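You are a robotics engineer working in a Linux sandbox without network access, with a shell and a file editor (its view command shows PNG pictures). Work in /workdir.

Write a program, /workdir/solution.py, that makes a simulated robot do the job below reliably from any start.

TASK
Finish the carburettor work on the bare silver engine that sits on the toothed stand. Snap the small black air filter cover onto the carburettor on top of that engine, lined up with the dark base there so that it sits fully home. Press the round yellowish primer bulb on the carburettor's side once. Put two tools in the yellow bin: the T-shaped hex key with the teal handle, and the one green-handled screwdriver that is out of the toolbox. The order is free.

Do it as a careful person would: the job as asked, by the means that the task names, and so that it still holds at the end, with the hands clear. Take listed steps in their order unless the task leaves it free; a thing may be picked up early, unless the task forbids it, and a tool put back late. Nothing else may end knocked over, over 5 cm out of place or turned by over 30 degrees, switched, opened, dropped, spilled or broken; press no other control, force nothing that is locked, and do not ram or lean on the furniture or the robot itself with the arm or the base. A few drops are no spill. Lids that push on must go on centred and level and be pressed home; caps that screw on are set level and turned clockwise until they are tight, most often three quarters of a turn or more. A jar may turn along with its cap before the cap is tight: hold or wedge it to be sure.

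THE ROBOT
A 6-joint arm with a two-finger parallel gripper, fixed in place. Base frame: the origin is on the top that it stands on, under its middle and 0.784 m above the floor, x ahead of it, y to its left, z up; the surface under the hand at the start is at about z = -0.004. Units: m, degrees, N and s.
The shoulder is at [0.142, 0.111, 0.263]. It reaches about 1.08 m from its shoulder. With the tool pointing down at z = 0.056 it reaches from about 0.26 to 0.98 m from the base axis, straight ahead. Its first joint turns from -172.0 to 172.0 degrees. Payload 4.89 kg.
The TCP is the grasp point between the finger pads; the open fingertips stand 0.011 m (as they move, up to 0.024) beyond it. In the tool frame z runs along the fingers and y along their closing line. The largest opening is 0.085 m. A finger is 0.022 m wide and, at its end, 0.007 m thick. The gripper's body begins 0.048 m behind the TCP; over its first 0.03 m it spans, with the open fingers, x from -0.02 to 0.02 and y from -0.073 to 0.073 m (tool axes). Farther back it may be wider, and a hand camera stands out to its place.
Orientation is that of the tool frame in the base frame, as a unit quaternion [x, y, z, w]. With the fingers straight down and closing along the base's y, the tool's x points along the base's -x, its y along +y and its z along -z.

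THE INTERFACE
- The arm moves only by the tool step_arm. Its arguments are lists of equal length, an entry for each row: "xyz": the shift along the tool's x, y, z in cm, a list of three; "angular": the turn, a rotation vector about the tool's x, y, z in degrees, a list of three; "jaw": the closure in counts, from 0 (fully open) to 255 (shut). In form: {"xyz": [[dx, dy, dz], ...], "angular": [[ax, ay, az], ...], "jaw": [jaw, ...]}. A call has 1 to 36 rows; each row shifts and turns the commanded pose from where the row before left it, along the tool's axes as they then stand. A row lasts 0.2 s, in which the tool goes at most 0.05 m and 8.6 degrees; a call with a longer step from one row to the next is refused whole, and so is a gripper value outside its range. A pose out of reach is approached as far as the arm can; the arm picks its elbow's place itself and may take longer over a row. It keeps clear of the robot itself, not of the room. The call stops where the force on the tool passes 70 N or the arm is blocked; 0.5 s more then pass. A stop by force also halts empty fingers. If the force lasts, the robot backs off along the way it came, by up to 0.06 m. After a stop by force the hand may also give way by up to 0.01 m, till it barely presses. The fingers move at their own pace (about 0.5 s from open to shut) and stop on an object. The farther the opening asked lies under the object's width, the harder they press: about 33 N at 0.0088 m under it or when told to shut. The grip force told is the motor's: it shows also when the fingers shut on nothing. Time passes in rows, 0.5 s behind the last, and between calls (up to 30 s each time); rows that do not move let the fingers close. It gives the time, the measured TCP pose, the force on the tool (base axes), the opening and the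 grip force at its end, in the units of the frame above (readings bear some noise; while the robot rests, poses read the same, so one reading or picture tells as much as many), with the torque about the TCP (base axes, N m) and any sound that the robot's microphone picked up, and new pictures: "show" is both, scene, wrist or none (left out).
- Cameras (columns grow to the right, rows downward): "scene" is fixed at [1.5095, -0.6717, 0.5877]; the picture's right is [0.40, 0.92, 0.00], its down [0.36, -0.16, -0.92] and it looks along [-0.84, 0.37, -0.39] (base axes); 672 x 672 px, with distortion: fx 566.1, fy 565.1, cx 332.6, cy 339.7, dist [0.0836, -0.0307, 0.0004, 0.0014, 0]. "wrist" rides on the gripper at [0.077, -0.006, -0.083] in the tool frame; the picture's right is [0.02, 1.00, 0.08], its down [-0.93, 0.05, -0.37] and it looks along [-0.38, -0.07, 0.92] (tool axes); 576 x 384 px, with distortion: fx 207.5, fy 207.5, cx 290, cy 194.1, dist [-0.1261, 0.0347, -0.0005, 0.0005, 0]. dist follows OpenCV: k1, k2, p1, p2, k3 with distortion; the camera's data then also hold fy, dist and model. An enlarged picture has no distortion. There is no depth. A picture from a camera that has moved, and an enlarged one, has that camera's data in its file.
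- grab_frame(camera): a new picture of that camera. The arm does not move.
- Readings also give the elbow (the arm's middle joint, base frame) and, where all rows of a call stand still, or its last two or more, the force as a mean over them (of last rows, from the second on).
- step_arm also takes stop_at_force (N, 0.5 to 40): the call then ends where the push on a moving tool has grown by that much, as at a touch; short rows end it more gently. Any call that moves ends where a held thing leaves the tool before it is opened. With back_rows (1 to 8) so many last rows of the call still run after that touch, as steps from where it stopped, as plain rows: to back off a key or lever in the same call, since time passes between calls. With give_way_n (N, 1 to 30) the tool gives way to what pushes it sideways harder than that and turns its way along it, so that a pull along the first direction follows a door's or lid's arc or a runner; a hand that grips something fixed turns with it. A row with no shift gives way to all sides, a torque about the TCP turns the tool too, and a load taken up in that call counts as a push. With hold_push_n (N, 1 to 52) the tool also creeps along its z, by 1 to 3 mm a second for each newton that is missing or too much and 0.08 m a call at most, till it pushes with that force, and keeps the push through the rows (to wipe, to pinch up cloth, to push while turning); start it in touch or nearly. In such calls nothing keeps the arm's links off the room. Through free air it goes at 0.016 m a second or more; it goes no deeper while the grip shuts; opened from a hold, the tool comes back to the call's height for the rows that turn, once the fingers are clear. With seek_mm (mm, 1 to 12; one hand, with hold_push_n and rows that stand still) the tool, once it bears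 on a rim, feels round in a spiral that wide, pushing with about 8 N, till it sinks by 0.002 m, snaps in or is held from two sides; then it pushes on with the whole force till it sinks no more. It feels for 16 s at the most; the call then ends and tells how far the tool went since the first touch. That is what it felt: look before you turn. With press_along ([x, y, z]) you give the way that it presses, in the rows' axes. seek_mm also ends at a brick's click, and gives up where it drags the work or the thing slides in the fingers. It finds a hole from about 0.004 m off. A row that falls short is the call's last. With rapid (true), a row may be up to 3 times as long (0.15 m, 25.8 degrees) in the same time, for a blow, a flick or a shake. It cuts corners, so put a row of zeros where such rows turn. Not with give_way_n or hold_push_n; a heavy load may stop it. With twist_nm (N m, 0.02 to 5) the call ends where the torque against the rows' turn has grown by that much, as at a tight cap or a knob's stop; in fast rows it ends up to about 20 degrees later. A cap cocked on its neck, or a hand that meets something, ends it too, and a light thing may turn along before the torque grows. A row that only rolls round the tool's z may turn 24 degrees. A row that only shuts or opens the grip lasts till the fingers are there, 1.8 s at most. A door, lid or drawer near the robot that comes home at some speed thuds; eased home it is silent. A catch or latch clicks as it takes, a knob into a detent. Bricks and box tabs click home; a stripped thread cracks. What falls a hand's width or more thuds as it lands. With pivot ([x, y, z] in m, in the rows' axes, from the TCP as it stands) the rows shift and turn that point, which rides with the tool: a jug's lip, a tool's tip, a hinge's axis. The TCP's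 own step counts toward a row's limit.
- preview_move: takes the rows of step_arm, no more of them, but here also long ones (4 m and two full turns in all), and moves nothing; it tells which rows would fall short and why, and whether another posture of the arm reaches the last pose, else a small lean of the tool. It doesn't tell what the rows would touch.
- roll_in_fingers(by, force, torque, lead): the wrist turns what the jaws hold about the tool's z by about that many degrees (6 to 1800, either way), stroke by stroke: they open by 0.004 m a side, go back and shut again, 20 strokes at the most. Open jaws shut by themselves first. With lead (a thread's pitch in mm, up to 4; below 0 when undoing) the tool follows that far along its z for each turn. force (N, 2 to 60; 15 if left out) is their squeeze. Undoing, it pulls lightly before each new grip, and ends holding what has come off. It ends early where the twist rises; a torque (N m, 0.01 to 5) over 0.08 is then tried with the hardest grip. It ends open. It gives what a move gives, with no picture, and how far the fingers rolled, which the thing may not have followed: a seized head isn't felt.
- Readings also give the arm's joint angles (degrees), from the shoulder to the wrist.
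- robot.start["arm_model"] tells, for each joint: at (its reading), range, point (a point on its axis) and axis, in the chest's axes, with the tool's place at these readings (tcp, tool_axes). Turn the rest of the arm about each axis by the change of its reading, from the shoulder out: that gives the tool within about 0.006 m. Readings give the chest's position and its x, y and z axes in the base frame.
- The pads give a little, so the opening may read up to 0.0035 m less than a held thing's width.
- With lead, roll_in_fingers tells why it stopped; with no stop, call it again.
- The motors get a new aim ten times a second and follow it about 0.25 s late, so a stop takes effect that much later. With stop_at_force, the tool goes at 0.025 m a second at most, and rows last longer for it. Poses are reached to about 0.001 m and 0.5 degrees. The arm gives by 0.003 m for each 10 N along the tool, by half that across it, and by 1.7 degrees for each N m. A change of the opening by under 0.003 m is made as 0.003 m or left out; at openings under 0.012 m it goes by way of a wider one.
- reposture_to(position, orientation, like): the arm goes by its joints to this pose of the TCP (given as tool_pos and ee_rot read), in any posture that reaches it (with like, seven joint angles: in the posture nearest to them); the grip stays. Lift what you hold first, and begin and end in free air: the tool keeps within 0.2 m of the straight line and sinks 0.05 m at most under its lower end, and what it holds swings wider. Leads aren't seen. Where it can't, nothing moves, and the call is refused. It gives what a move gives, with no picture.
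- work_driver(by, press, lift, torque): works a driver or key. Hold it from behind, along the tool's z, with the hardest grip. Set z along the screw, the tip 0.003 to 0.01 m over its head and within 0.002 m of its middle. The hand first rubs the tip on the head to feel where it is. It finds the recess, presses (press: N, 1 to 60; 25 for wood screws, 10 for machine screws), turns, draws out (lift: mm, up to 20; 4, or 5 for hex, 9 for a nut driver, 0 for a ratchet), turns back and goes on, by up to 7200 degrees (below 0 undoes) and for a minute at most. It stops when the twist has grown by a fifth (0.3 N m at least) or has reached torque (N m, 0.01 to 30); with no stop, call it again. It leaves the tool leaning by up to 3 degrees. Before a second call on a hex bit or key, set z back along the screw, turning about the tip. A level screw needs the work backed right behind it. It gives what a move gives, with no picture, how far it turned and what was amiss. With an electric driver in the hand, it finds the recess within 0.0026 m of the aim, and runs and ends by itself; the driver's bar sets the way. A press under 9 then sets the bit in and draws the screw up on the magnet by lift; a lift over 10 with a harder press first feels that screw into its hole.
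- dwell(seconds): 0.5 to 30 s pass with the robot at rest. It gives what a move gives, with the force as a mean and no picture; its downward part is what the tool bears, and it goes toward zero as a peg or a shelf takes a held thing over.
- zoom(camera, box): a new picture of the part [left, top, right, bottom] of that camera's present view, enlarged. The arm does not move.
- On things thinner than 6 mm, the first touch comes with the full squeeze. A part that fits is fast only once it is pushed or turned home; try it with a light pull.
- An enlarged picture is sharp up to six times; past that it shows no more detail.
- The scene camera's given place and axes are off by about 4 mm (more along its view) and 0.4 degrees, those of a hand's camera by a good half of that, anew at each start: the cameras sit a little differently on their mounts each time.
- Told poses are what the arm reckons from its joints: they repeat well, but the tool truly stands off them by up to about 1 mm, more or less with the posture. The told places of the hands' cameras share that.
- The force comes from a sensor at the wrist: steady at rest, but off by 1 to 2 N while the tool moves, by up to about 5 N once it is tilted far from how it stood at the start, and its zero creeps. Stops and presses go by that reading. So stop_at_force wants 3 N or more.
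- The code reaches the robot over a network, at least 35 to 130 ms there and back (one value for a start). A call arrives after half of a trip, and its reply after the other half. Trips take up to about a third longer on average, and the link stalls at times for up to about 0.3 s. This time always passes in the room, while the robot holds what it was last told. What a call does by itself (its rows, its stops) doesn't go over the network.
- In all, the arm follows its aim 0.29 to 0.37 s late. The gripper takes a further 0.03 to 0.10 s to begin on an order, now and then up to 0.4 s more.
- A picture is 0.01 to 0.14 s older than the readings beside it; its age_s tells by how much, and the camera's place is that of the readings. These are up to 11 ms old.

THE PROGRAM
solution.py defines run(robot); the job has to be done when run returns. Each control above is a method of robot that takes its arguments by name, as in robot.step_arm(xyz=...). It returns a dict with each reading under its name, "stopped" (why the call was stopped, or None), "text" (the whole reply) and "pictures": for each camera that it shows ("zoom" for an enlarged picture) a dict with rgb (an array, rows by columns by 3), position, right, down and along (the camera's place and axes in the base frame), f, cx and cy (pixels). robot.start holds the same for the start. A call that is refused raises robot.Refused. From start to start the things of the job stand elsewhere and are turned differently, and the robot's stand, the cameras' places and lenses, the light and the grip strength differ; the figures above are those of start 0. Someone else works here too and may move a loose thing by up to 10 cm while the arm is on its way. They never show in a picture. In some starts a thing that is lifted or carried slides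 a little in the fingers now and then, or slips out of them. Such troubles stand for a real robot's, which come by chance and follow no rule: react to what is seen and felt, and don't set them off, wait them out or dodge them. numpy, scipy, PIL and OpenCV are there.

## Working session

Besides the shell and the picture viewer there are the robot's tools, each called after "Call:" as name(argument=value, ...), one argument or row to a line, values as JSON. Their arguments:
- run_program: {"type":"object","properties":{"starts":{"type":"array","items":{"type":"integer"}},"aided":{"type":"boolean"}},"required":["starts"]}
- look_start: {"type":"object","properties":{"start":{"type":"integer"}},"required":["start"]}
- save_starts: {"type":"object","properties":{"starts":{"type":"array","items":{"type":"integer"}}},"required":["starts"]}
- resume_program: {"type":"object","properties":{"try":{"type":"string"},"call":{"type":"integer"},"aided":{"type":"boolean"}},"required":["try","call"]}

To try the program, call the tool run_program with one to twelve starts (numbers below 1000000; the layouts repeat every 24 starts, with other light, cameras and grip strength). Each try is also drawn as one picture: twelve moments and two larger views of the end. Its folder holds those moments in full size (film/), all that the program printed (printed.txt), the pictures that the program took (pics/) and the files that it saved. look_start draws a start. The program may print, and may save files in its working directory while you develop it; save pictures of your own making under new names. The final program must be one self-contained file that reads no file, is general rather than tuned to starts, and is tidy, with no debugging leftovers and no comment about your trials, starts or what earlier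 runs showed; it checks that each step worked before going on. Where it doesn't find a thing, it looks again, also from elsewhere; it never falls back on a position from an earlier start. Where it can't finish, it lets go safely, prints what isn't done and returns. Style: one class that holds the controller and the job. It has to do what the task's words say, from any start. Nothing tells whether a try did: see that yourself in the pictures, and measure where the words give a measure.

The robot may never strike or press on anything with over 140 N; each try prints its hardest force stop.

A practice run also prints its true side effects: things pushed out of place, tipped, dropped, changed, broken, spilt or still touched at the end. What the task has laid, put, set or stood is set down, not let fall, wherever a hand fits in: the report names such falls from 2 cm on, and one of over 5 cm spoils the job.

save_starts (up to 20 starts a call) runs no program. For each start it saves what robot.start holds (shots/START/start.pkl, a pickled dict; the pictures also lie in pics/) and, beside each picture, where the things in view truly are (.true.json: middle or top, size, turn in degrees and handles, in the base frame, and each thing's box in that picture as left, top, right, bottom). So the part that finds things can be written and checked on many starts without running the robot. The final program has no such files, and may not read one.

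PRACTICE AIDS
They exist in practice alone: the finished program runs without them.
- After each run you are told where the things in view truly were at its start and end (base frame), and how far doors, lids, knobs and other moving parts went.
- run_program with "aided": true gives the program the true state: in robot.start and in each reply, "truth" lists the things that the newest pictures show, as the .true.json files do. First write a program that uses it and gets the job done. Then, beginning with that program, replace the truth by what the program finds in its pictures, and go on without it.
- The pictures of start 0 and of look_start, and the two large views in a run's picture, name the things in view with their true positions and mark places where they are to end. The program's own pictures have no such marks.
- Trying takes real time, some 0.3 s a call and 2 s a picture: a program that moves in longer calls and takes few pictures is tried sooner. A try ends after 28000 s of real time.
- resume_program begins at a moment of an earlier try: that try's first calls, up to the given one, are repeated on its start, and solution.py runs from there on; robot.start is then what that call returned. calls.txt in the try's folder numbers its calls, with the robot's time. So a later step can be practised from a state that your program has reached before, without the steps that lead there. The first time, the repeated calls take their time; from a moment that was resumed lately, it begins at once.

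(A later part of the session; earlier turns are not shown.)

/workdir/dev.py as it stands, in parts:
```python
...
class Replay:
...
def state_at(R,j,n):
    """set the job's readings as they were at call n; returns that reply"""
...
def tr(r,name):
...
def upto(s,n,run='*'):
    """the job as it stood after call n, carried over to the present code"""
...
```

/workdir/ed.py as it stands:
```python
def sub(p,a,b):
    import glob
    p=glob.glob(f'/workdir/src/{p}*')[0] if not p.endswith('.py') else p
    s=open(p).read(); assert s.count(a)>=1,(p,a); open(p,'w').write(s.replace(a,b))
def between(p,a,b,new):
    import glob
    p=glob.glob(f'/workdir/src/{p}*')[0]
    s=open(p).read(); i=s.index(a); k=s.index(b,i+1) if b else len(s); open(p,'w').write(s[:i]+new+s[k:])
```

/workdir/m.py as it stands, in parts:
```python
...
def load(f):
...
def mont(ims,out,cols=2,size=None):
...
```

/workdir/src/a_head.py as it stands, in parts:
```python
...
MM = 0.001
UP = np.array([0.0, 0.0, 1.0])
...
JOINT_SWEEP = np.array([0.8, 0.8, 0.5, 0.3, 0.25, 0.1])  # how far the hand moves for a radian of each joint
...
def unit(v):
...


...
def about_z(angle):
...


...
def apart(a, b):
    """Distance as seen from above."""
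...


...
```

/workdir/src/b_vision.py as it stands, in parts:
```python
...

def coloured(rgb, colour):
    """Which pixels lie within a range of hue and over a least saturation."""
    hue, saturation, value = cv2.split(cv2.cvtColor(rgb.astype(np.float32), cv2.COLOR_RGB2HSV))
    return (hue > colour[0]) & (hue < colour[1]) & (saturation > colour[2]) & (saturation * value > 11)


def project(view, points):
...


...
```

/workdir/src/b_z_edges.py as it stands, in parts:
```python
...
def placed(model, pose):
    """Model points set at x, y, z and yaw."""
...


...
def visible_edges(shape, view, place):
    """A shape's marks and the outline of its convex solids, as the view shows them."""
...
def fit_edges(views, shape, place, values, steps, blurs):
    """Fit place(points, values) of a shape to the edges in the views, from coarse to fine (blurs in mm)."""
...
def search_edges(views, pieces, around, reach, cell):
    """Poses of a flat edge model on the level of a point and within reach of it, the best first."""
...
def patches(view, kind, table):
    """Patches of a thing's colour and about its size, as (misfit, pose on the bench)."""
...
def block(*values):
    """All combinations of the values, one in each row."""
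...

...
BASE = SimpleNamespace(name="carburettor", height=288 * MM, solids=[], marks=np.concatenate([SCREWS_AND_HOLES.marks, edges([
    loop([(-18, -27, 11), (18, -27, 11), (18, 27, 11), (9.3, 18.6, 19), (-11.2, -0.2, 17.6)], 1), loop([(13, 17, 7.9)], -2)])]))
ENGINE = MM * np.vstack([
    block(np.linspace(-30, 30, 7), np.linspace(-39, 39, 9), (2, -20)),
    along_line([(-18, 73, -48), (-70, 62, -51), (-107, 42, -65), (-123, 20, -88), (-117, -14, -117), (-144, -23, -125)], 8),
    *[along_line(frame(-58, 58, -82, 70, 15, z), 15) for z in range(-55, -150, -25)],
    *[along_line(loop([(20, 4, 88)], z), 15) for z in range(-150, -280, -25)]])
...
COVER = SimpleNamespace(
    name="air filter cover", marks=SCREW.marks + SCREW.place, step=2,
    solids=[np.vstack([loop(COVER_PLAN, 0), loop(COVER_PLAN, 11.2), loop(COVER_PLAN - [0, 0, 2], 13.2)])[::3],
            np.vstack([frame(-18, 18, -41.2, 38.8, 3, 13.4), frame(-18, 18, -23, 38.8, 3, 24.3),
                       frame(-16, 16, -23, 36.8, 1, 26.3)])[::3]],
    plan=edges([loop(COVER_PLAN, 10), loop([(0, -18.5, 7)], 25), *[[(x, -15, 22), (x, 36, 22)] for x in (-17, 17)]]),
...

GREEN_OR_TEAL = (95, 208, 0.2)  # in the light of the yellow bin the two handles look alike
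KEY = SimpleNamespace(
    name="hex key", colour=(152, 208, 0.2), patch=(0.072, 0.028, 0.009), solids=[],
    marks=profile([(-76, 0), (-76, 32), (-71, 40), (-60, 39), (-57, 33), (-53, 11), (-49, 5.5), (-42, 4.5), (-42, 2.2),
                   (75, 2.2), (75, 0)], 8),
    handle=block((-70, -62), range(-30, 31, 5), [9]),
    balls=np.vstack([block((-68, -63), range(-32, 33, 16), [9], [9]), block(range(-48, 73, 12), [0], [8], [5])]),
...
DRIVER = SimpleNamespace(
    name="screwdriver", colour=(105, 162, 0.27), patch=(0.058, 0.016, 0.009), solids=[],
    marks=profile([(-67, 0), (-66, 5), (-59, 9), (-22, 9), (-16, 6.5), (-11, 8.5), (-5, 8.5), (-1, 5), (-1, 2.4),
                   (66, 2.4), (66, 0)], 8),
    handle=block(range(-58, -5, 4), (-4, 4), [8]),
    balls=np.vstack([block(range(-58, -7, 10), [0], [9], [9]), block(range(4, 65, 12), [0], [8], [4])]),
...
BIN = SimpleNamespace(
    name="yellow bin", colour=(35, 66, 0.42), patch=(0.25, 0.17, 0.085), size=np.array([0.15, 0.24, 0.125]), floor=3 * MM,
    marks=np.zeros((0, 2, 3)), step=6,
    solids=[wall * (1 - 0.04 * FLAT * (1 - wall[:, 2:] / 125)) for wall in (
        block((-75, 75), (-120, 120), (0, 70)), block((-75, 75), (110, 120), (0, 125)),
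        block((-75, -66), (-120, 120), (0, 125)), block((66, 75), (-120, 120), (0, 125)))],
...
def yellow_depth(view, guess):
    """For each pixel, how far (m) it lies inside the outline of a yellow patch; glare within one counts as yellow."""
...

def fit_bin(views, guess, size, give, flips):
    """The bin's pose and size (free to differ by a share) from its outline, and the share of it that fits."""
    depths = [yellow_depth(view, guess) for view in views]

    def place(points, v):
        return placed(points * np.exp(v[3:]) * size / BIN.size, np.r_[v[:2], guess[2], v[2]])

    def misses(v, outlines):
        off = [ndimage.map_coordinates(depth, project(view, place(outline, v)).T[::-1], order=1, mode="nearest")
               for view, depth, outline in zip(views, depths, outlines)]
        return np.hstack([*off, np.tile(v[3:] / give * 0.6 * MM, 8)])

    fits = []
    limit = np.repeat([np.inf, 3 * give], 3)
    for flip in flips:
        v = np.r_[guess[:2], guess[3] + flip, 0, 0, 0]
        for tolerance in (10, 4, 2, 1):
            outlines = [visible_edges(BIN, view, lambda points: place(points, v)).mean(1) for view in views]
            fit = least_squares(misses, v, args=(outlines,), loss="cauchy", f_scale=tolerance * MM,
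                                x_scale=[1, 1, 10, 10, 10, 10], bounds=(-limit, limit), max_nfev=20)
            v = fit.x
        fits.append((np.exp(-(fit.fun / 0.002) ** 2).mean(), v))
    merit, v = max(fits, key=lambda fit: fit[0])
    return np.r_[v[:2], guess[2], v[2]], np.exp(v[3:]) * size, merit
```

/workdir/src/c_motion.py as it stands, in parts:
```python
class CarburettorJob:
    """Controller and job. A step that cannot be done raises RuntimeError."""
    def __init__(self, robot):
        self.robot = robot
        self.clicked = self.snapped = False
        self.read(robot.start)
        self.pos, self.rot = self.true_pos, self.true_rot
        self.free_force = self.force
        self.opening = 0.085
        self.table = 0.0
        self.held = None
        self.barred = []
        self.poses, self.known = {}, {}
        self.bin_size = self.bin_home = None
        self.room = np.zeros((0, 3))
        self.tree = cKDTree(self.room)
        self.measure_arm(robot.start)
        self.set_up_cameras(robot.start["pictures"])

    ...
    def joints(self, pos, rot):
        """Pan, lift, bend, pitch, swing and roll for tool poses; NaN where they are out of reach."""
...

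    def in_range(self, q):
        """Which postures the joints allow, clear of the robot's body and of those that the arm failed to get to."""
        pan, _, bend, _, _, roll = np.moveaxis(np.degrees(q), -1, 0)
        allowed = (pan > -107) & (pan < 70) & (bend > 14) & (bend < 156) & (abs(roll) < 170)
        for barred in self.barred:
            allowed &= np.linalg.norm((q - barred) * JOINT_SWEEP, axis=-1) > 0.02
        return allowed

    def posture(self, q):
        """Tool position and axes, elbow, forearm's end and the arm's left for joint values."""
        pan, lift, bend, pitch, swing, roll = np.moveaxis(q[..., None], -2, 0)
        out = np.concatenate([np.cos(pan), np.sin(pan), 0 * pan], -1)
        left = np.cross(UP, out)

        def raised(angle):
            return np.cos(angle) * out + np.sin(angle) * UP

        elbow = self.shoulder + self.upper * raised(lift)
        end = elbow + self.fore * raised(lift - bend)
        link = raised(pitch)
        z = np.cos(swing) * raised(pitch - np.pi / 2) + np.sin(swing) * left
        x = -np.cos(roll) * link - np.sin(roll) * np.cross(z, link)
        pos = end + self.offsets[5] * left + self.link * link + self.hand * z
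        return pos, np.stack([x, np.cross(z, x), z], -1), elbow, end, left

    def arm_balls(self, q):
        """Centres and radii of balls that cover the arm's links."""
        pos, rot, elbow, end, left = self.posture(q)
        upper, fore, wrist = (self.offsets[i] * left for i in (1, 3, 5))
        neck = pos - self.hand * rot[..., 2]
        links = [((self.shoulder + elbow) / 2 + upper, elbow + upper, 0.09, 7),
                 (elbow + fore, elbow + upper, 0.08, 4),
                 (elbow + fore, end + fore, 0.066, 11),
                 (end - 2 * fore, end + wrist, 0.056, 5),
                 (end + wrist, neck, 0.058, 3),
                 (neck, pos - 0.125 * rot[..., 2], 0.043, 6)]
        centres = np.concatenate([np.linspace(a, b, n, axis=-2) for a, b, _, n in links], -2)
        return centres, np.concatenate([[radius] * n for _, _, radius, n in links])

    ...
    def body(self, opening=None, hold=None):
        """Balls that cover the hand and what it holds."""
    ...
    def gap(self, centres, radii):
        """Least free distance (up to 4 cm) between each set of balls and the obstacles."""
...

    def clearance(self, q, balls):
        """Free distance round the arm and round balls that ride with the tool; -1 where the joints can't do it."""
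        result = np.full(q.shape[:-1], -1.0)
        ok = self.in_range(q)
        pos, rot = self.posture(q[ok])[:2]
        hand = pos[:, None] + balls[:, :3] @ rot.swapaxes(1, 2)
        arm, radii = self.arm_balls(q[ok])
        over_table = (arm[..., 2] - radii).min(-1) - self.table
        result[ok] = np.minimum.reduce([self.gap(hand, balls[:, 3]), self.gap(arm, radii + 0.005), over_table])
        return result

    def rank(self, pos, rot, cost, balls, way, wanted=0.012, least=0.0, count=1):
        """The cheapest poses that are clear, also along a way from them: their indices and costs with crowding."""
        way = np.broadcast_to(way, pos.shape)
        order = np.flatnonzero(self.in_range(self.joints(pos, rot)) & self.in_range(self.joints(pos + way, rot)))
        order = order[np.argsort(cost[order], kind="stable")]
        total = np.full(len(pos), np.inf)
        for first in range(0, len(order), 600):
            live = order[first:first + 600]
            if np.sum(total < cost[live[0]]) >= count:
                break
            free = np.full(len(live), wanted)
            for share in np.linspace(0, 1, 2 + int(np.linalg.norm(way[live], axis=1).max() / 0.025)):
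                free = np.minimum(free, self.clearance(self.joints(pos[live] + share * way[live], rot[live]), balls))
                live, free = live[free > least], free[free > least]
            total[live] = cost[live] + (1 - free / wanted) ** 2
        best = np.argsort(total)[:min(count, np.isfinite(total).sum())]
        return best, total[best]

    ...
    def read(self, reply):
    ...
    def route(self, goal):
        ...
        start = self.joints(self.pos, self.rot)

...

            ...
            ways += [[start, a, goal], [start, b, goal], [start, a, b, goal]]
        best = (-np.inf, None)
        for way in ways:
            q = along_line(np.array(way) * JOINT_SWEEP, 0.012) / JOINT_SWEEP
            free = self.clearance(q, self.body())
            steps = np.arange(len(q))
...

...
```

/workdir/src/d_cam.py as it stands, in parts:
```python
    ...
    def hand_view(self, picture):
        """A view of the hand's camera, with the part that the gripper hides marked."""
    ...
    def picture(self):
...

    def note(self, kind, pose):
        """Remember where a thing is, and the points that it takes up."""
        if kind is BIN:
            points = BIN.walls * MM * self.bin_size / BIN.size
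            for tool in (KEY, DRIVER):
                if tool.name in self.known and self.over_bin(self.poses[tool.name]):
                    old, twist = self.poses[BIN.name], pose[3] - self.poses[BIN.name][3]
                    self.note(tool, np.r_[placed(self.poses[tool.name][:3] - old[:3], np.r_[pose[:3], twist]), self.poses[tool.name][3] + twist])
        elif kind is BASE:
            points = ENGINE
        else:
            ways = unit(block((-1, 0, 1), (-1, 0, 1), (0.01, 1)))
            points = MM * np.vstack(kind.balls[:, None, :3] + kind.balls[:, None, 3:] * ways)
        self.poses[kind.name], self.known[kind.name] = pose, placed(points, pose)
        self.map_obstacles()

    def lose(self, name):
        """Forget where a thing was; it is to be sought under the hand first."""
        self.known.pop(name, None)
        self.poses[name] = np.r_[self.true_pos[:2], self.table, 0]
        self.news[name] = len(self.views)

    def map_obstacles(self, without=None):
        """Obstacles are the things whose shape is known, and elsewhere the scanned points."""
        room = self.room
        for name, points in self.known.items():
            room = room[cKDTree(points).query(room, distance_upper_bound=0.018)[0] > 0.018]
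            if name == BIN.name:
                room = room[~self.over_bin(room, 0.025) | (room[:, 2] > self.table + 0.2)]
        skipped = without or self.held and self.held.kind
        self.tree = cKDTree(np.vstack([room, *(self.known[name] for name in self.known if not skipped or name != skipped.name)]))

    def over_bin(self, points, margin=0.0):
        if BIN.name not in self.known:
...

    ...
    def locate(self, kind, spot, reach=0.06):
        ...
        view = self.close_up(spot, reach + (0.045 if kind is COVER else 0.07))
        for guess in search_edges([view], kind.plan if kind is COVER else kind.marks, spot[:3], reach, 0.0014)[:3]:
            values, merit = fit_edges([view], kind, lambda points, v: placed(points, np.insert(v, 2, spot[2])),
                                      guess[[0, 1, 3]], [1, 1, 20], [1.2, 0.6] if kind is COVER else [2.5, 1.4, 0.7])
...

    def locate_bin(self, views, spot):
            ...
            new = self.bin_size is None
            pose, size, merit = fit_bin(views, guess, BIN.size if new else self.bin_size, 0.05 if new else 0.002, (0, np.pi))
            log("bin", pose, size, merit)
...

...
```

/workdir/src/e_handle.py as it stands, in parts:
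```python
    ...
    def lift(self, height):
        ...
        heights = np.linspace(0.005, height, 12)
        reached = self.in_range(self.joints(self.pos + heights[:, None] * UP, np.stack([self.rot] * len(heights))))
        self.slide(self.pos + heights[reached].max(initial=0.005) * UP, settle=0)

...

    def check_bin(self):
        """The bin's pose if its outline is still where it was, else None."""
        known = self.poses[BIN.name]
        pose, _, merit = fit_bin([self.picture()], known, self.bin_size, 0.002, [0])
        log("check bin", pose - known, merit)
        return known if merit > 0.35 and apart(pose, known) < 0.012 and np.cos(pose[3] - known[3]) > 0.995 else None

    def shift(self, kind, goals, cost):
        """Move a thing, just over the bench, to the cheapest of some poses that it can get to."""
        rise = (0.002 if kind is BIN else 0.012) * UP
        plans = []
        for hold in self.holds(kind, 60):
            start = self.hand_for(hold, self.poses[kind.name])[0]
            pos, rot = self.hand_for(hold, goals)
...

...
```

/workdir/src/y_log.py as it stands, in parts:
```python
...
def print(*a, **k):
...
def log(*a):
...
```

```bash
cd /workdir && for s in 11 4; do cat runs/024_start$s/log.txt | cut -c1-130 | sed 's/^\[[0-9]*\] *//' | paste - - | head -30; done
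```

```text
25 -0.075 10.1 model -0.0129 lag 0.0048 ['the forearm leant on something, up to 24 N']	carb [0. 0. 0.] 0.0
25 -0.05 11.3 model -0.0231 lag 0.0038 ['the forearm leant on something, up to 21 N']	carb [0. 0. 0.] 0.0
25 -0.025 11.9 model -0.0323 lag 0.0024 ['the forearm leant on something, up to 19 N']	carb [0. 0. 0.] 0.0
25 0.0 11.9 model -0.032 lag 0.0011 ['the forearm leant on something, up to 12 N']	carb [0. 0. 0.] 0.0
25 0.025 11.9 model -0.0301 lag 0.0017 ['the forearm leant on something, up to 19 N']	carb [0. 0. 0.] 0.0
25 0.05 11.6 model -0.0306 lag 0.0012 ['the forearm leant on something, up to 19 N']	carb [0. 0. 0.] 0.0
25 0.075 10.4 model -0.0239 lag 0.0007 ['the forearm leant on something, up to 16 N']	carb [0. 1. 0.] 1.0
25 0.1 10.7 model -0.0235 lag 0.0018 ['the upper arm leant on something, up to 22 N']	carb [1. 0. 0.] 0.0
25 0.125 11.3 model -0.023 lag -0.0013 ['the upper arm leant on something, up to 7 N']	carb [1. 0. 0.] 0.0
25 0.15 11.3 model -0.0249 lag 0.0031 ['the upper arm leant on something, up to 30 N']	carb [1. 0. 0.] 0.0
25 0.175 11.9 model -0.0216 lag -0.0015 ['the upper arm leant on something, up to 20 N']	carb [1. 1. 0.] 0.0
25 0.2 11.9 model -0.0205 lag 0.0013 ['the upper arm leant on something, up to 18 N']	carb [1. 0. 0.] 0.0
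25 0.225 10.7 model -0.0192 lag 0.0008 ['the upper arm leant on something, up to 15 N']	carb [1. 0. 0.] 0.0
25 0.25 8.3 model -0.0135 lag -0.0015 ['the upper arm leant on something, up to 4 N']	carb [2. 0. 0.] 0.0
50 0.25 8.0 model -0.0146 lag 0.0034 []	carb [2. 0. 0.] 0.0
50 0.225 12.5 model -0.0083 lag 0.0033 []	carb [2. 0. 0.] 0.0
50 0.2 13.4 model -0.0099 lag 0.0025 []	carb [2. 0. 0.] 0.0
50 0.175 13.4 model -0.0107 lag 0.0033 []	carb [2. 0. 0.] 0.0
50 0.15 12.5 model -0.0162 lag 0.0047 []	carb [2. 0. 0.] 0.0
50 0.125 12.8 model -0.0123 lag 0.0037 []	carb [2. 0. 0.] 0.0
50 0.1 17.0 model -0.0094 lag 0.0034 []	carb [2. 0. 0.] 0.0
50 0.075 16.1 model -0.0338 lag -0.0027 ['the forearm leant on something, up to 5 N']	carb [2. 1. 0.] 1.0
50 0.05 19.4 model -0.034 lag -0.0023 ['the forearm leant on something, up to 9 N']	carb [2. 1. 0.] 1.0
50 0.025 20.3 model -0.0313 lag -0.0039 ['the forearm leant on something, up to 6 N']	carb [1. 1. 0.] 1.0
50 0.0 20.3 model -0.0333 lag -0.0026 ['the forearm leant on something, up to 11 N']	carb [0. 2. 0.] 1.0
50 -0.025 20.3 model -0.0337 lag -0.0017 ['the forearm leant on something, up to 18 N']	carb [0. 2. 0.] 1.0
50 -0.05 17.3 model -0.031 lag -0.0024 ['the forearm leant on something, up to 18 N']	carb [0. 2. 0.] 0.0
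50 -0.075 14.0 model -0.023 lag -0.0062 ['the forearm leant on something, up to 4 N']	carb [-1.  1.  0.] 1.0
25 -0.075 6.8 model -0.0294 lag 0.0002 ['the forearm leant on something, up to 9 N']	carb [-1. -1.  0.] -1.0
25 -0.05 10.4 model -0.0237 lag 0.0005 ['the forearm leant on something, up to 6 N']	carb [-1. -1.  0.] -1.0
25 -0.025 11.9 model -0.0185 lag -0.0002 ['the forearm leant on something, up to 9 N']	carb [-2.  0.  0.] -2.0
25 0.0 11.9 model -0.0185 lag 0.0011 ['the forearm leant on something, up to 8 N']	carb [-2.  0.  0.] -2.0
25 0.025 11.9 model -0.0175 lag 0.0013 ['the forearm leant on something, up to 11 N']	carb [-2.  0.  0.] -1.0
25 0.05 12.2 model -0.0147 lag 0.0037 ['the upper arm leant on something, up to 28 N']	carb [-2.  0.  0.] -1.0
25 0.075 13.1 model -0.0168 lag 0.0029 ['the upper arm leant on something, up to 24 N']	carb [-2.  0.  0.] -1.0
25 0.1 13.7 model -0.0209 lag 0.0012 ['the upper arm leant on something, up to 6 N']	carb [-2.  0.  0.] -1.0
25 0.125 14.0 model -0.0209 lag -0.0001 ['the upper arm leant on something, up to 4 N']	carb [-2.  0.  0.] -1.0
25 0.15 14.0 model -0.0225 lag 0.0038 ['the upper arm leant on something, up to 28 N']	carb [-2.  0.  0.] -1.0
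25 0.175 13.7 model -0.0254 lag 0.0043 ['the upper arm leant on something, up to 53 N']	carb [-2.  0.  0.] -1.0
25 0.2 13.7 model -0.0248 lag 0.0055 ['the upper arm leant on something, up to 42 N']	carb [-2.  0.  0.] -1.0
25 0.225 13.1 model -0.0199 lag 0.0012 ['the upper arm leant on something, up to 6 N']	carb [-2.  1.  0.] -1.0
25 0.25 9.8 model -0.0159 lag 0.0022 ['the upper arm leant on something, up to 23 N']	carb [-1.  1.  0.] -1.0
50 0.25 9.8 model -0.0159 lag 0.0027 ['the upper arm leant on something, up to 13 N']	carb [-1.  1.  0.] -1.0
50 0.225 14.0 model -0.0153 lag 0.0054 []	carb [-1.  1.  0.] -1.0
50 0.2 17.9 model 0.0003 lag 0.0029 []	carb [-1.  1.  0.] -1.0
50 0.175 16.7 model -0.007 lag 0.0029 []	carb [-1.  1.  0.] -1.0
50 0.15 15.2 model -0.0151 lag 0.0031 []	carb [-1.  1.  0.] -1.0
50 0.125 16.1 model -0.0082 lag 0.0054 []	carb [-1.  1.  0.] -1.0
50 0.1 15.2 model -0.011 lag 0.0036 []	carb [-1.  1.  0.] -1.0
50 0.075 14.3 model -0.0146 lag 0.0033 []	carb [-1.  1.  0.] -1.0
50 0.05 14.9 model -0.029 lag 0.0023 ['the forearm leant on something, up to 15 N']	carb [-1.  1.  0.] -1.0
50 0.025 15.2 model -0.0305 lag 0.002 ['the forearm leant on something, up to 15 N']	carb [-1.  1.  0.] -1.0
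50 0.0 15.2 model -0.0326 lag 0.0021 ['the forearm leant on something, up to 18 N']	carb [-1.  1.  0.] -1.0
50 -0.025 15.2 model -0.0337 lag 0.0019 ['the forearm leant on something, up to 20 N']	carb [-1.  1.  0.] -1.0
50 -0.05 14.0 model -0.0228 lag 0.0028 ['the forearm leant on something, up to 24 N']	carb [-1.  1.  0.] -1.0
50 -0.075 11.3 model -0.0136 lag -0.0004 ['the forearm leant on something, up to 9 N']	carb [-2.  0.  0.] -1.0
```

```bash
cd /workdir && cat > t.py <<'E'
from dev import *
D=[]
for s in (11,4):
    R=Replay(s,'024'); j=CarburettorJob(R)
    base=pickle.load(open(f'runs/024_start{s}/touch.pkl','rb'))[0][1]
    P=placed(np.vstack([BASE.marks[:,0],ENGINE]),base); P=placed(ENGINE,base)
    prev=False
    for n,k,r in R.calls:
        if n!='step_arm': continue
        t='leant' in r['text']
        if t and not prev:
            a=np.radians(r['joint angles']); q=np.array([a[0],np.pi/2-a[1],a[3],1,0,0])
            D.append((j,q,P,'upper' in r['text']))
        prev=t
print(j.offsets,j.upper,j.fore,j.hand)
def gaps(p):
    out=[]
    for j,q,P,up in D:
        pos,rot,elbow,end,left=j.posture(q)
        u,f=j.offsets[1]*left,j.offsets[3]*left
        L=[(elbow+p[0]*left,elbow+p[1]*left,p[2],14),(elbow+f,end+f,p[3],30),(j.shoulder+u,elbow+u,0.05,20),(elbow+f,elbow+f+unit(end-elbow)*p[4],p[5],6)]
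        g=[(np.linalg.norm(np.linspace(a,b,n)[:,None]-P,axis=-1).min()-r) for a,b,r,n in L]
        out.append((min(g),np.argmin(g)))
    return np.array(out)
p=least_squares(lambda p:gaps(p)[:,0],[-0.01,0.17,0.062,0.04,0.05,0.055],x_scale=0.001).x
print(p); G=gaps(p); print((G[:,0]*1000).round(0),G[:,1].astype(int),np.array([d[3] for d in D]).astype(int),sep='\n')
E
python t.py
```

```text
[0.     0.138  0.138  0.007  0.007  0.134  0.1339] 0.4250746465445006 0.39194051766358234 0.242
[0.1183 0.1707 0.0774 0.0378 0.0539 0.0586]
[  2.  -2.  -1.  -1.  -1.  -2.  -5.  -6.  -7.  -9.  -9.  -8. -16. -23.  -2.  -5.  -1.  -2.  -2.   1.   6.  -1.  -3.  -0.  -1.  -1.   4.   4.   6.   9.   9.  10.   8.  11.  12.  12.   3.   2.   0.
  -0.   3.   6.]
[3 3 3 3 3 3 0 0 0 0 0 0 0 0 1 1 1 1 1 1 1 3 3 3 3 3 3 0 0 0 0 0 0 0 0 0 1 1 1 1 3 3]
[0 0 0 0 0 0 0 1 1 1 1 1 1 1 0 0 0 0 0 0 0 0 0 0 0 0 1 1 1 1 1 1 1 1 1 1 0 0 0 0 0 0]
```

```bash
cd /workdir && cat >> t.py <<'E'
def gaps2(p):
    out=[]
    for j,q,P,up in D:
        if not up: continue
        pos,rot,elbow,end,left=j.posture(q)
        a=unit(elbow-j.shoulder); n=np.cross(a,left)
        L=(P-elbow)@np.stack([a,left,n],1)
        d=np.c_[L[:,0]-p[0],np.maximum(p[1]-L[:,1],L[:,1]-p[2]),abs(L[:,2])-p[3]]
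        out.append((np.linalg.norm(np.maximum(d,0),axis=1)+np.minimum(d.max(1),0)).min())
    return np.array(out)
p=least_squares(gaps2,[0.06,0.07,0.2,0.06],x_scale=0.001).x
print('box',p,(gaps2(p)*1000).round(0))
def gaps3(p):
    out=[]
    for j,q,P,up in D:
        if not up: continue
        pos,rot,elbow,end,left=j.posture(q)
        a=unit(elbow-j.shoulder); n=np.cross(a,left)
        L=(P-elbow)@np.stack([a,left,n],1)
        d=np.c_[np.hypot(L[:,0]-p[0],L[:,2])-p[3],np.maximum(p[1]-L[:,1],L[:,1]-p[2])]
        out.append((np.linalg.norm(np.maximum(d,0),axis=1)+np.minimum(d.max(1),0)).min())
    return np.array(out)
p=least_squares(gaps3,[0.0,0.07,0.2,0.06],x_scale=0.001).x
print('cyl',p,(gaps3(p)*1000).round(0))
E
python t.py | tail -2
```

```text
box [0.06   0.07   0.2061 0.0685] [-2. -1. -1. -1. -1. -9.  2. -1.  4.  5.  6.  4.  2. -1. -6. -0.  0.]
cyl [-0.0258  0.0801  0.2084  0.0763] [  8.   5.   1.  -4.  -5. -14.   0.   0.  -2.   1.   4.   4.   4.   3.  -2.  -1.  -1.]
```

```bash
cd /workdir && cat > t.py <<'E'
from dev import *
ims=[]
def dots(v,P,c=(0,0,255),g=0.6,im=None):
    if im is None: im=(255*(v.rgb[...,::-1]/255)**g).astype(np.uint8).copy()
    for a in project(v,P): cv2.circle(im,tuple(np.round(a).astype(int)),1,c,-1)
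    return im
for s,n in ((9,77),(13,71),(21,67)):
    j=upto(s,n-1); r=j.robot.calls[n-1][2]; v=j.hand_view(r['pictures']['wrist']); k=j.poses[BIN.name]
    pl=lambda p:placed(p*j.bin_size/BIN.size,k)
    P=pl(visible_edges(BIN,v,pl).mean(1))
    im=dots(v,P,g=1); d=yellow_depth(v,k); im[abs(d)<0.0004]=(255,0,0); ims.append(im)
j=upto(14,125); v=j.hand_view(j.robot.calls[125][2]['pictures']['zoom']); k=j.poses[COVER.name]
pl=lambda p:placed(p,k)
ims.append(cv2.resize(dots(v,pl(visible_edges(COVER,v,pl).mean(1)),g=0.5),(576,384)))
print(k,fit_edges([v],COVER,lambda p,x:placed(p,np.insert(x,2,k[2])),k[[0,1,3]],[1,1,20],[1.2,0.6]))
mont(ims,'v/a.png',2)
E
python t.py
```

```text
[ 0.3432 -0.3874 -0.0081  1.5266] (array([ 0.3436, -0.3874,  1.5215]), np.float64(1.307567956024279))
```

View /workdir/v/a.png

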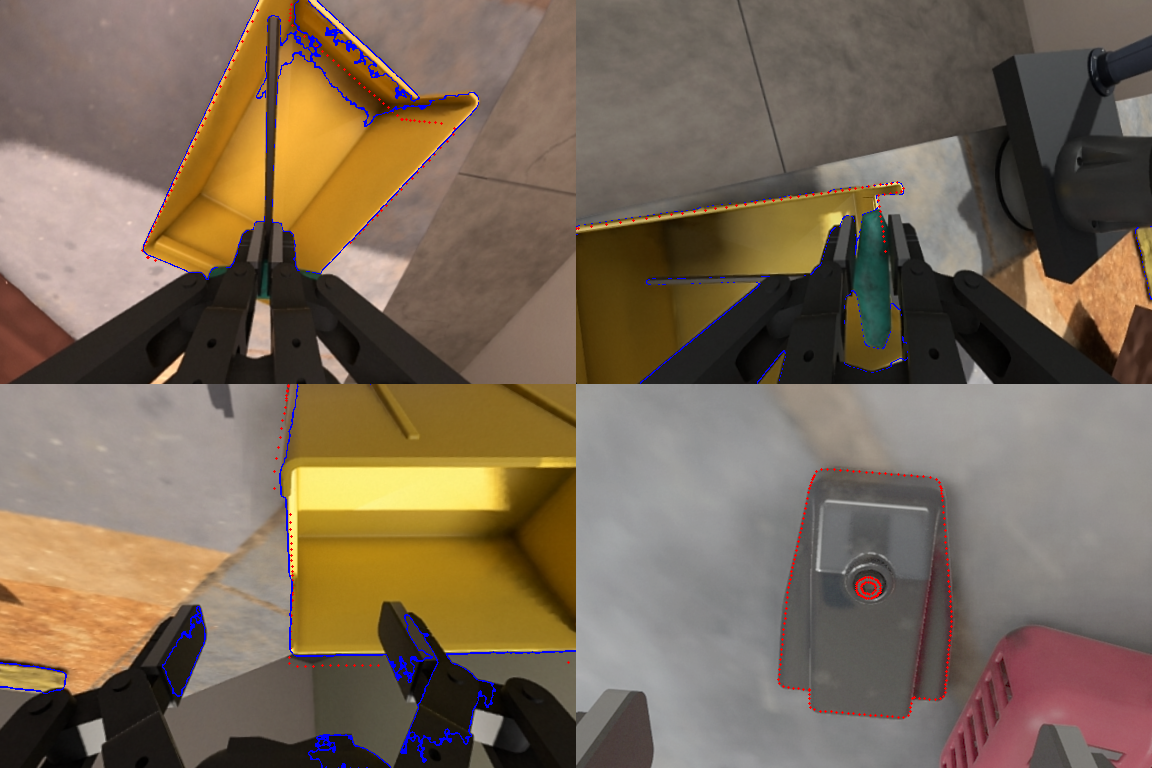

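```bash
cd /workdir && cat > t.py <<'E'
from dev import *
import re
B=[]
for f in sorted(glob.glob('runs/0[12][8901]_start*/log.txt')):
    run,s=re.findall(r'(\d+)_start(\d+)',f)[0]; s=int(s)
    if run in('011',): continue
    L=open(f).read()
    ns=[int(x) for x in re.findall(r'\[(\d+)\] bin ',L)][:3]
    if not ns: continue
    R=Replay(s,run); j=CarburettorJob(R)
    m=np.array(re.findall(r'mount \[(.*?)\]',L)[0].split(),float)/1000; seen,table=map(float,re.findall(r'table (\S+) (\S+)',L)[0])
    m[:3]+=(seen-table)*j.eye_axes[2]; j.mount=m
    for n in ns[:1]+ns[-1:]:
        V=[j.hand_view(state_at(R,j,k)['pictures']['wrist']) for k in (n-2,n)]
        t=tr(R.calls[n-1][2],'parts bin')
        B.append((run,s,V,table,t))
pickle.dump(B,open('bins.pkl','wb')); print(len(B),B[0][4])
E
python t.py; cat > t.py <<'E'
from dev import *
B=pickle.load(open('bins.pkl','rb'))
for run,s,V,table,t in B[::2]:
    k=np.r_[t['centre'][:2],table,np.radians(t['yaw'])]
    g=sorted(patches(V[0],BIN,table),key=lambda p:apart(p[1],k))[0][1]
    pose,size,m=fit_bin(V,g,BIN.size,0.05,(0,np.pi))
    v=V[0]; mask=np.zeros(v.open.shape,np.uint8)
    for so in BIN.solids: cv2.fillConvexPoly(mask,cv2.convexHull(project(v,placed(so*MM*size/BIN.size,pose)).astype(np.int32)),1)
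    mask=cv2.erode(mask,np.ones((7,7)))*v.open
    h=cv2.cvtColor(v.rgb.astype(np.float32),cv2.COLOR_RGB2HSV)[mask>0]
    print(run,s,((pose-k)[:3]@about_z(k[3])*1000)[:2].round(),np.degrees((pose[3]-k[3]+np.pi)%(2*np.pi)-np.pi).round(1),((size-t['size'])*1000).round(),round(m,2),'hue',np.percentile(h[:,0],[1,10,50,99]).round(),'sat',np.percentile(h[:,1],[5,50]).round(2))
E
python t.py
```

```text
48 {'name': 'parts bin', 'centre': [0.805, -0.599, 0.055], 'size': [0.148, 0.254, 0.119], 'yaw': -68.0, 'tilt': 0, 'foot_top_z': [-0.004, 0.114], 'handles': [[0.69, -0.644, 0.057]]}
018 0 [ 1. -1.] -0.9 [1. 2. 4.] 0.78 hue [37. 38. 41. 44.] sat [0.67 0.75]
018 1 [-2.  2.] 0.8 [ 3.  3. -9.] 0.73 hue [35. 36. 37. 47.] sat [0.58 0.7 ]
018 2 [ 1. -3.] -0.1 [-3. -2.  4.] 0.59 hue [ 0. 40. 45. 63.] sat [0.03 0.5 ]
018 3 [2. 0.] 0.4 [ 4.  1. -3.] 0.69 hue [43. 44. 48. 51.] sat [0.63 0.69]
018 4 [-1.  1.] -0.2 [-0.  0.  2.] 0.9 hue [  0.  34.  38. 300.] sat [0.  0.7]
018 5 [ 1. -1.] 0.1 [ 2.  5. -8.] 0.83 hue [38. 41. 44. 47.] sat [0.54 0.66]
019 0 [ 1. -0.] -1.0 [2. 3. 3.] 0.77 hue [37. 38. 41. 44.] sat [0.67 0.75]
019 2 [ 0. -3.] 0.0 [-3. -1.  4.] 0.59 hue [ 0. 40. 45. 63.] sat [0.03 0.5 ]
019 4 [-1. -0.] -0.3 [ 1.  2. -1.] 0.9 hue [  0.  34.  38. 300.] sat [0.  0.7]
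019 6 [ 1. -0.] 0.2 [-7. -7.  8.] 0.64 hue [41. 42. 44. 46.] sat [0.62 0.72]
019 7 [-0.  1.] 0.5 [-4.  0. -1.] 0.63 hue [39. 40. 43. 61.] sat [0.23 0.69]
019 8 [-2.  1.] -0.8 [ 4.  5. -6.] 0.75 hue [41. 44. 48. 49.] sat [0.57 0.64]
020 11 [-1. -2.] 0.5 [-4. -4.  4.] 0.84 hue [35. 38. 40. 57.] sat [0.19 0.64]
020 12 [-1. -0.] -0.2 [ 2.  7. -4.] 0.8 hue [40. 41. 43. 60.] sat [0.48 0.68]
020 13 [ 1. -1.] -0.3 [-2.  0. -4.] 0.76 hue [39. 40. 42. 57.] sat [0.5  0.64]
020 14 [-0. -2.] -0.1 [-5. -5.  4.] 0.71 hue [41. 42. 44. 46.] sat [0.51 0.59]
020 15 [-1. -3.] -0.1 [ 3.  2. -4.] 0.83 hue [45. 47. 51. 72.] sat [0.46 0.67]
020 16 [2. 0.] -0.3 [-2. -3.  8.] 0.68 hue [39. 39. 42. 46.] sat [0.63 0.69]
020 9 [ 0. 11.] -0.5 [ -3. -23.   3.] 0.74 hue [34. 36. 37. 38.] sat [0.7  0.76]
021 17 [ 0. -0.] 0.1 [ 1.  2. -2.] 0.84 hue [34. 35. 38. 53.] sat [0.39 0.72]
021 19 [-1. -0.] -0.3 [ 3.  3. -1.] 0.75 hue [36. 37. 39. 60.] sat [0.44 0.74]
021 20 [-3. -1.] 0.0 [ 1.  0. -1.] 0.8 hue [39. 40. 42. 44.] sat [0.55 0.65]
021 21 [-4.  0.] 0.3 [-5. -4. 10.] 0.72 hue [38. 40. 42. 58.] sat [0.23 0.83]
021 22 [ 41. -10.] -122.7 [ 35.   8. -26.] 0.22 hue [18. 37. 39. 41.] sat [0.21 0.72]
```

```bash
cd /workdir && cat > t.py <<'E'
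from dev import *
B=pickle.load(open('bins.pkl','rb'))
ims=[]
for run,s,V,table,t in B[::2]:
  if (run,s) in (('021',22),('020',9),('019',4),('021',17),('018',1),('021',21)):
    v=V[0]; im=v.rgb[...,::-1].copy()
    for c,col in (((35,66,0.42),(255,0,0)),((29,66,0.56),(0,0,255))):
        m=np.uint8(coloured(v.rgb,c)); cv2.drawContours(im,[c for c in cv2.findContours(m,cv2.RETR_LIST,1)[0] if cv2.contourArea(c)>40],-1,col,1)
    ims.append(im)
mont(ims,'v/a.png',3)
E
python t.py; grep -E " bin |plan|!!" runs/021_start22/log.txt | head -8
```

```text
[58] bin [ 0.8599 -0.7355 -0.0021 -3.1368] [0.1743 0.2617 0.1076] 0.2233
[62] bin [ 0.8459 -0.692  -0.0021  5.2913] [0.1344 0.2491 0.1404] 0.8787
[67] plan 150 0.0 inf None
[71] bin [ 0.8458 -0.6919 -0.0021  5.2921] [0.1345 0.2489 0.1405] 0.7619
[71] !! Trying again: the yellow bin cannot be moved from where it is.
[77] plan 150 0.0 inf None
[102] plan 150 0.0 inf None
[126] plan 150 0.0 inf None
```

View /workdir/v/a.png

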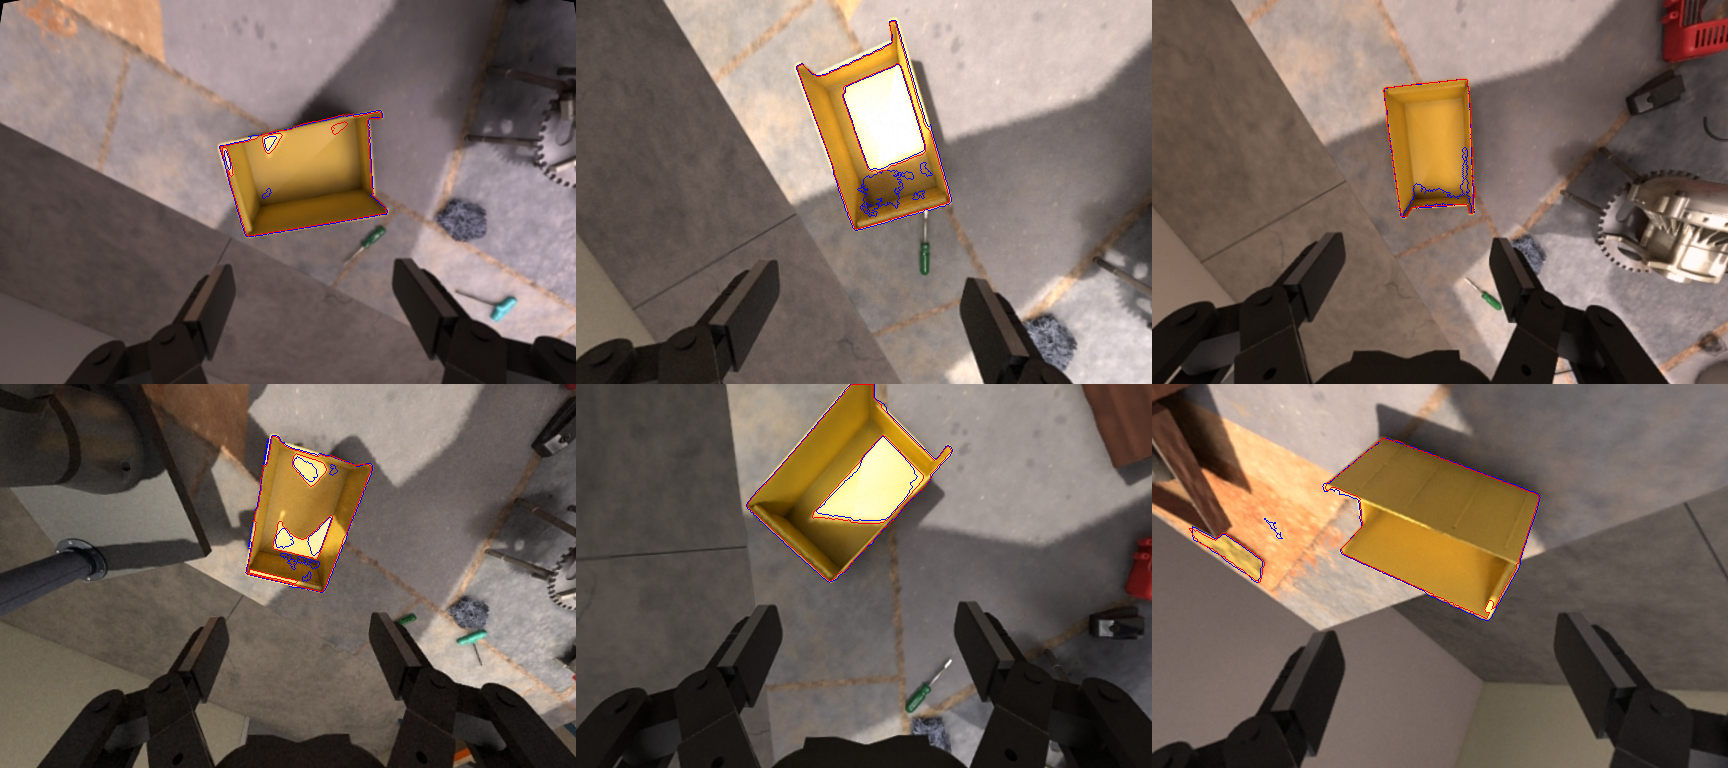

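```bash
cd /workdir && cat > t.py <<'E'
from ed import *
# colour
sub('b_vision','''def coloured(rgb, colour):
    """Which pixels lie within a range of hue and over a least saturation."""
    hue, saturation, value = cv2.split(cv2.cvtColor(rgb.astype(np.float32), cv2.COLOR_RGB2HSV))
    return (hue > colour[0]) & (hue < colour[1]) & (saturation > colour[2]) & (saturation * value > 11)
''','''def coloured(rgb, colour):
    """Which pixels have a colour; that is a list of shades, each a range of hue and a least saturation."""
    hue, saturation, value = cv2.split(cv2.cvtColor(rgb.astype(np.float32), cv2.COLOR_RGB2HSV))
    shades = [(hue > low) & (hue < high) & (saturation > least) for low, high, least in colour]
    return np.any(shades, axis=0) & (saturation * value > 11)
''')
sub('b_z','GREEN_OR_TEAL = (95, 208, 0.2)','GREEN_OR_TEAL = [(95, 208, 0.2)]')
sub('b_z','colour=(152, 208, 0.2)','colour=[(152, 208, 0.2)]')
sub('b_z','colour=(105, 162, 0.27)','colour=[(105, 162, 0.27)]')
sub('b_z','colour=(35, 66, 0.42)','colour=[(35, 66, 0.42), (29, 66, 0.6)]')
sub('d_cam','0.05 if new else 0.002, (0, np.pi))','0.05 if new else 0.002)')
sub('b_z','def fit_bin(views, guess, size, give, flips):','def fit_bin(views, guess, size, give):')
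sub('b_z','for flip in flips:','for flip in np.radians([0, 90, 180, 270]):')
# arm
between('c_','    def in_range','    def posture','''    def in_range(self, q):
        """Which postures lie well within the joints' ranges, clear of the mast and of those that went wrong."""
        pan, _, bend, _, _, roll = np.moveaxis(np.degrees(q), -1, 0)
        allowed = (pan > -107) & (pan < 70) & (bend > 14) & (bend < 156) & (abs(roll) < 168)
        for barred in self.barred:
            allowed &= np.linalg.norm((q - barred) * JOINT_SWEEP, axis=-1) > 0.02
        return allowed

''')
between('c_','        links = [((self.shoulder + elbow)','                 (end - 2 * fore','''        housing = elbow + 0.05 * (self.shoulder - elbow)
        links = [((self.shoulder + elbow) / 2 + upper, housing + upper, 0.076, 6),
                 (housing + 0.7 * upper, housing + 1.4 * upper, 0.08, 4),
                 (elbow + fore, elbow + upper, 0.06, 5),
                 (elbow + fore, elbow + 0.14 * (end - elbow) + fore, 0.06, 3),
                 (elbow + fore, end + fore, 0.042, 16),
''')
between('c_','    def clearance','    def rank','''    def clearance(self, q, balls, passing=False):
        """Free distance round the arm and round balls that ride with the tool; -1 for postures that won't do."""
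        result = np.full(q.shape[:-1], -1.0)
        ok = self.in_range(q) | passing
        pos, rot = self.posture(q[ok])[:2]
        hand = pos[:, None] + balls[:, :3] @ rot.swapaxes(1, 2)
        arm, radii = self.arm_balls(q[ok])
        over_table = (arm[..., 2] - radii).min(-1) - self.table
        result[ok] = np.minimum.reduce([self.gap(hand, balls[:, 3]), self.gap(arm, radii + 0.005), over_table])
        return result

''')
sub('c_','''        for way in ways:
            q = along''','''        for way in (way for way in ways if np.isfinite(way).all()):
            q = along''')
sub('c_','free = self.clearance(q, self.body())','free = self.clearance(q, self.body(), passing=True)')
sub('c_','best = (-np.inf, None)','best = (-np.inf, None, 0)')
sub('e_','reached = self.in_range(self.joints(self.pos + heights[:, None] * UP, np.stack([self.rot] * len(heights))))','reached = self.joints(self.pos + heights[:, None] * UP, np.stack([self.rot] * len(heights)))[:, 2] > 0.2')
# explained points
sub('c_','self.room = np.zeros((0, 3))','self.room = self.explained = np.zeros((0, 3))')
between('d_','    def note','    def lose','''    def note(self, kind, pose):
        """Remember where a thing is, and the points that it takes up."""
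        if kind is BIN:
            points = BIN.walls * MM * self.bin_size / BIN.size
            space = block(*(np.linspace(-half, half, 16) for half in self.bin_size[:2] / 2 + 0.01), np.arange(0, 0.2, 0.02))
            for name in self.in_bin():
                old, tool = self.poses[BIN.name], self.poses[name]
                move = np.r_[pose[:3], pose[3] - old[3]]
                self.poses[name] = np.r_[placed(tool[:3] - old[:3], move), tool[3] + move[3]]
                self.known[name] = placed(self.known[name] - old[:3], move)
        elif kind is BASE:
            space = points = ENGINE
        else:
            ways = unit(block((-1, 0, 1), (-1, 0, 1), (0.01, 1)))
            space = points = MM * np.vstack(kind.balls[:, None, :3] + kind.balls[:, None, 3:] * ways)
        self.poses[kind.name], self.known[kind.name] = pose, placed(points, pose)
        self.explained = np.vstack([self.explained, placed(space, pose)])
        self.map_obstacles()

''')
between('d_','    def map_obstacles','    def over_bin','''    def map_obstacles(self, without=None):
        """Obstacles are the things whose shape is known, and the scanned points where none of them has been."""
        room = self.room[cKDTree(self.explained).query(self.room, distance_upper_bound=0.018)[0] > 0.018]
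        moved = without or self.held and self.held.kind
        skipped = [moved and moved.name] + (self.in_bin() if moved is BIN else [])
        self.tree = cKDTree(np.vstack([room, *(self.known[name] for name in self.known if name not in skipped)]))

    def in_bin(self):
        return [name for name in (KEY.name, DRIVER.name) if name in self.known and self.over_bin(self.poses[name])]

''')
sub('d_','''        for guess in search_edges([view], kind.plan if kind is COVER else kind.marks, spot[:3], reach, 0.0014)[:3]:
''','''        guesses = [spot] if kind.name in self.known and reach < 0.05 else []
        for guess in guesses + search_edges([view], kind.plan if kind is COVER else kind.marks, spot[:3], reach, 0.0014)[:3]:
''')
between('e_','    def check_bin','    def shift','''    def check_bin(self):
        """The bin's pose if its outline is still where it was, else None."""
        view, pose = self.picture(), self.poses[BIN.name]

        def place(points):
            return placed(points * self.bin_size / BIN.size, pose)

        outline = project(view, place(visible_edges(BIN, view, place).mean(1)))
        off = ndimage.map_coordinates(yellow_depth(view, pose), outline.T[::-1], order=1)
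        log("check bin", len(off), np.mean(abs(off) < 0.006), np.mean(abs(off) < 0.009))
        return pose if np.sum(abs(off) < 0.009) >= 0.6 * len(off) else None

''')
E
python t.py; cat > t.py <<'E'
from dev import *
import re
# check arm model against touches
for s in (11,4):
    R=Replay(s,'024'); j=CarburettorJob(R); j.note(BASE,pickle.load(open(f'runs/024_start{s}/touch.pkl','rb'))[0][1]); prev=False; o=[]
    for n,k,r in R.calls:
        if n!='step_arm': continue
        t='leant' in r['text']
        if t and not prev:
            a=np.radians(r['joint angles']); q=np.array([a[0],np.pi/2-a[1],a[3],1,0,0]); o.append(j.clearance(q[None],j.body())[0]*1000)
        prev=t
    print(np.round(o))
B=pickle.load(open('bins.pkl','rb'))
for run,s,V,table,t in B[::2]:
    k=np.r_[t['centre'][:2],table,np.radians(t['yaw'])]
    g=sorted(patches(V[0],BIN,table),key=lambda p:apart(p[1],k))[0][1]
    pose,size,m=fit_bin(V,g,BIN.size,0.05)
    print(run,s,((pose-k)[:3]@about_z(k[3])*1000)[:2].round(),np.degrees((pose[3]-k[3]+np.pi)%(2*np.pi)-np.pi).round(1),((size-t['size'])*1000).round(),round(m,2),end=' | ')
E
python t.py
```

```text
[ -5.  -9.  -8.  -8.  -8.  -9.  -8.  -3.  -6.  -9. -14. -15. -24. -43. -11. -15. -10. -10. -10.  -8.  -3.]
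[ -8.  -9.  -7.  -7.  -9. -14.  -9.  -7.  -6.  -7.  -7.  -7.  -9. -19. -19.  -6.  -7.  -9.  -9.  -4.  -1.]Traceback (most recent call last):
  File "/workdir/t.py", line 17, in <module>
    pose,size,m=fit_bin(V,g,BIN.size,0.05)
                ~~~~~~~^^^^^^^^^^^^^^^^^^^
  File "<string>", line 379, in fit_bin
  File "<string>", line 370, in yellow_depth
  File "<string>", line 84, in coloured
TypeError: cannot unpack non-iterable int object
```

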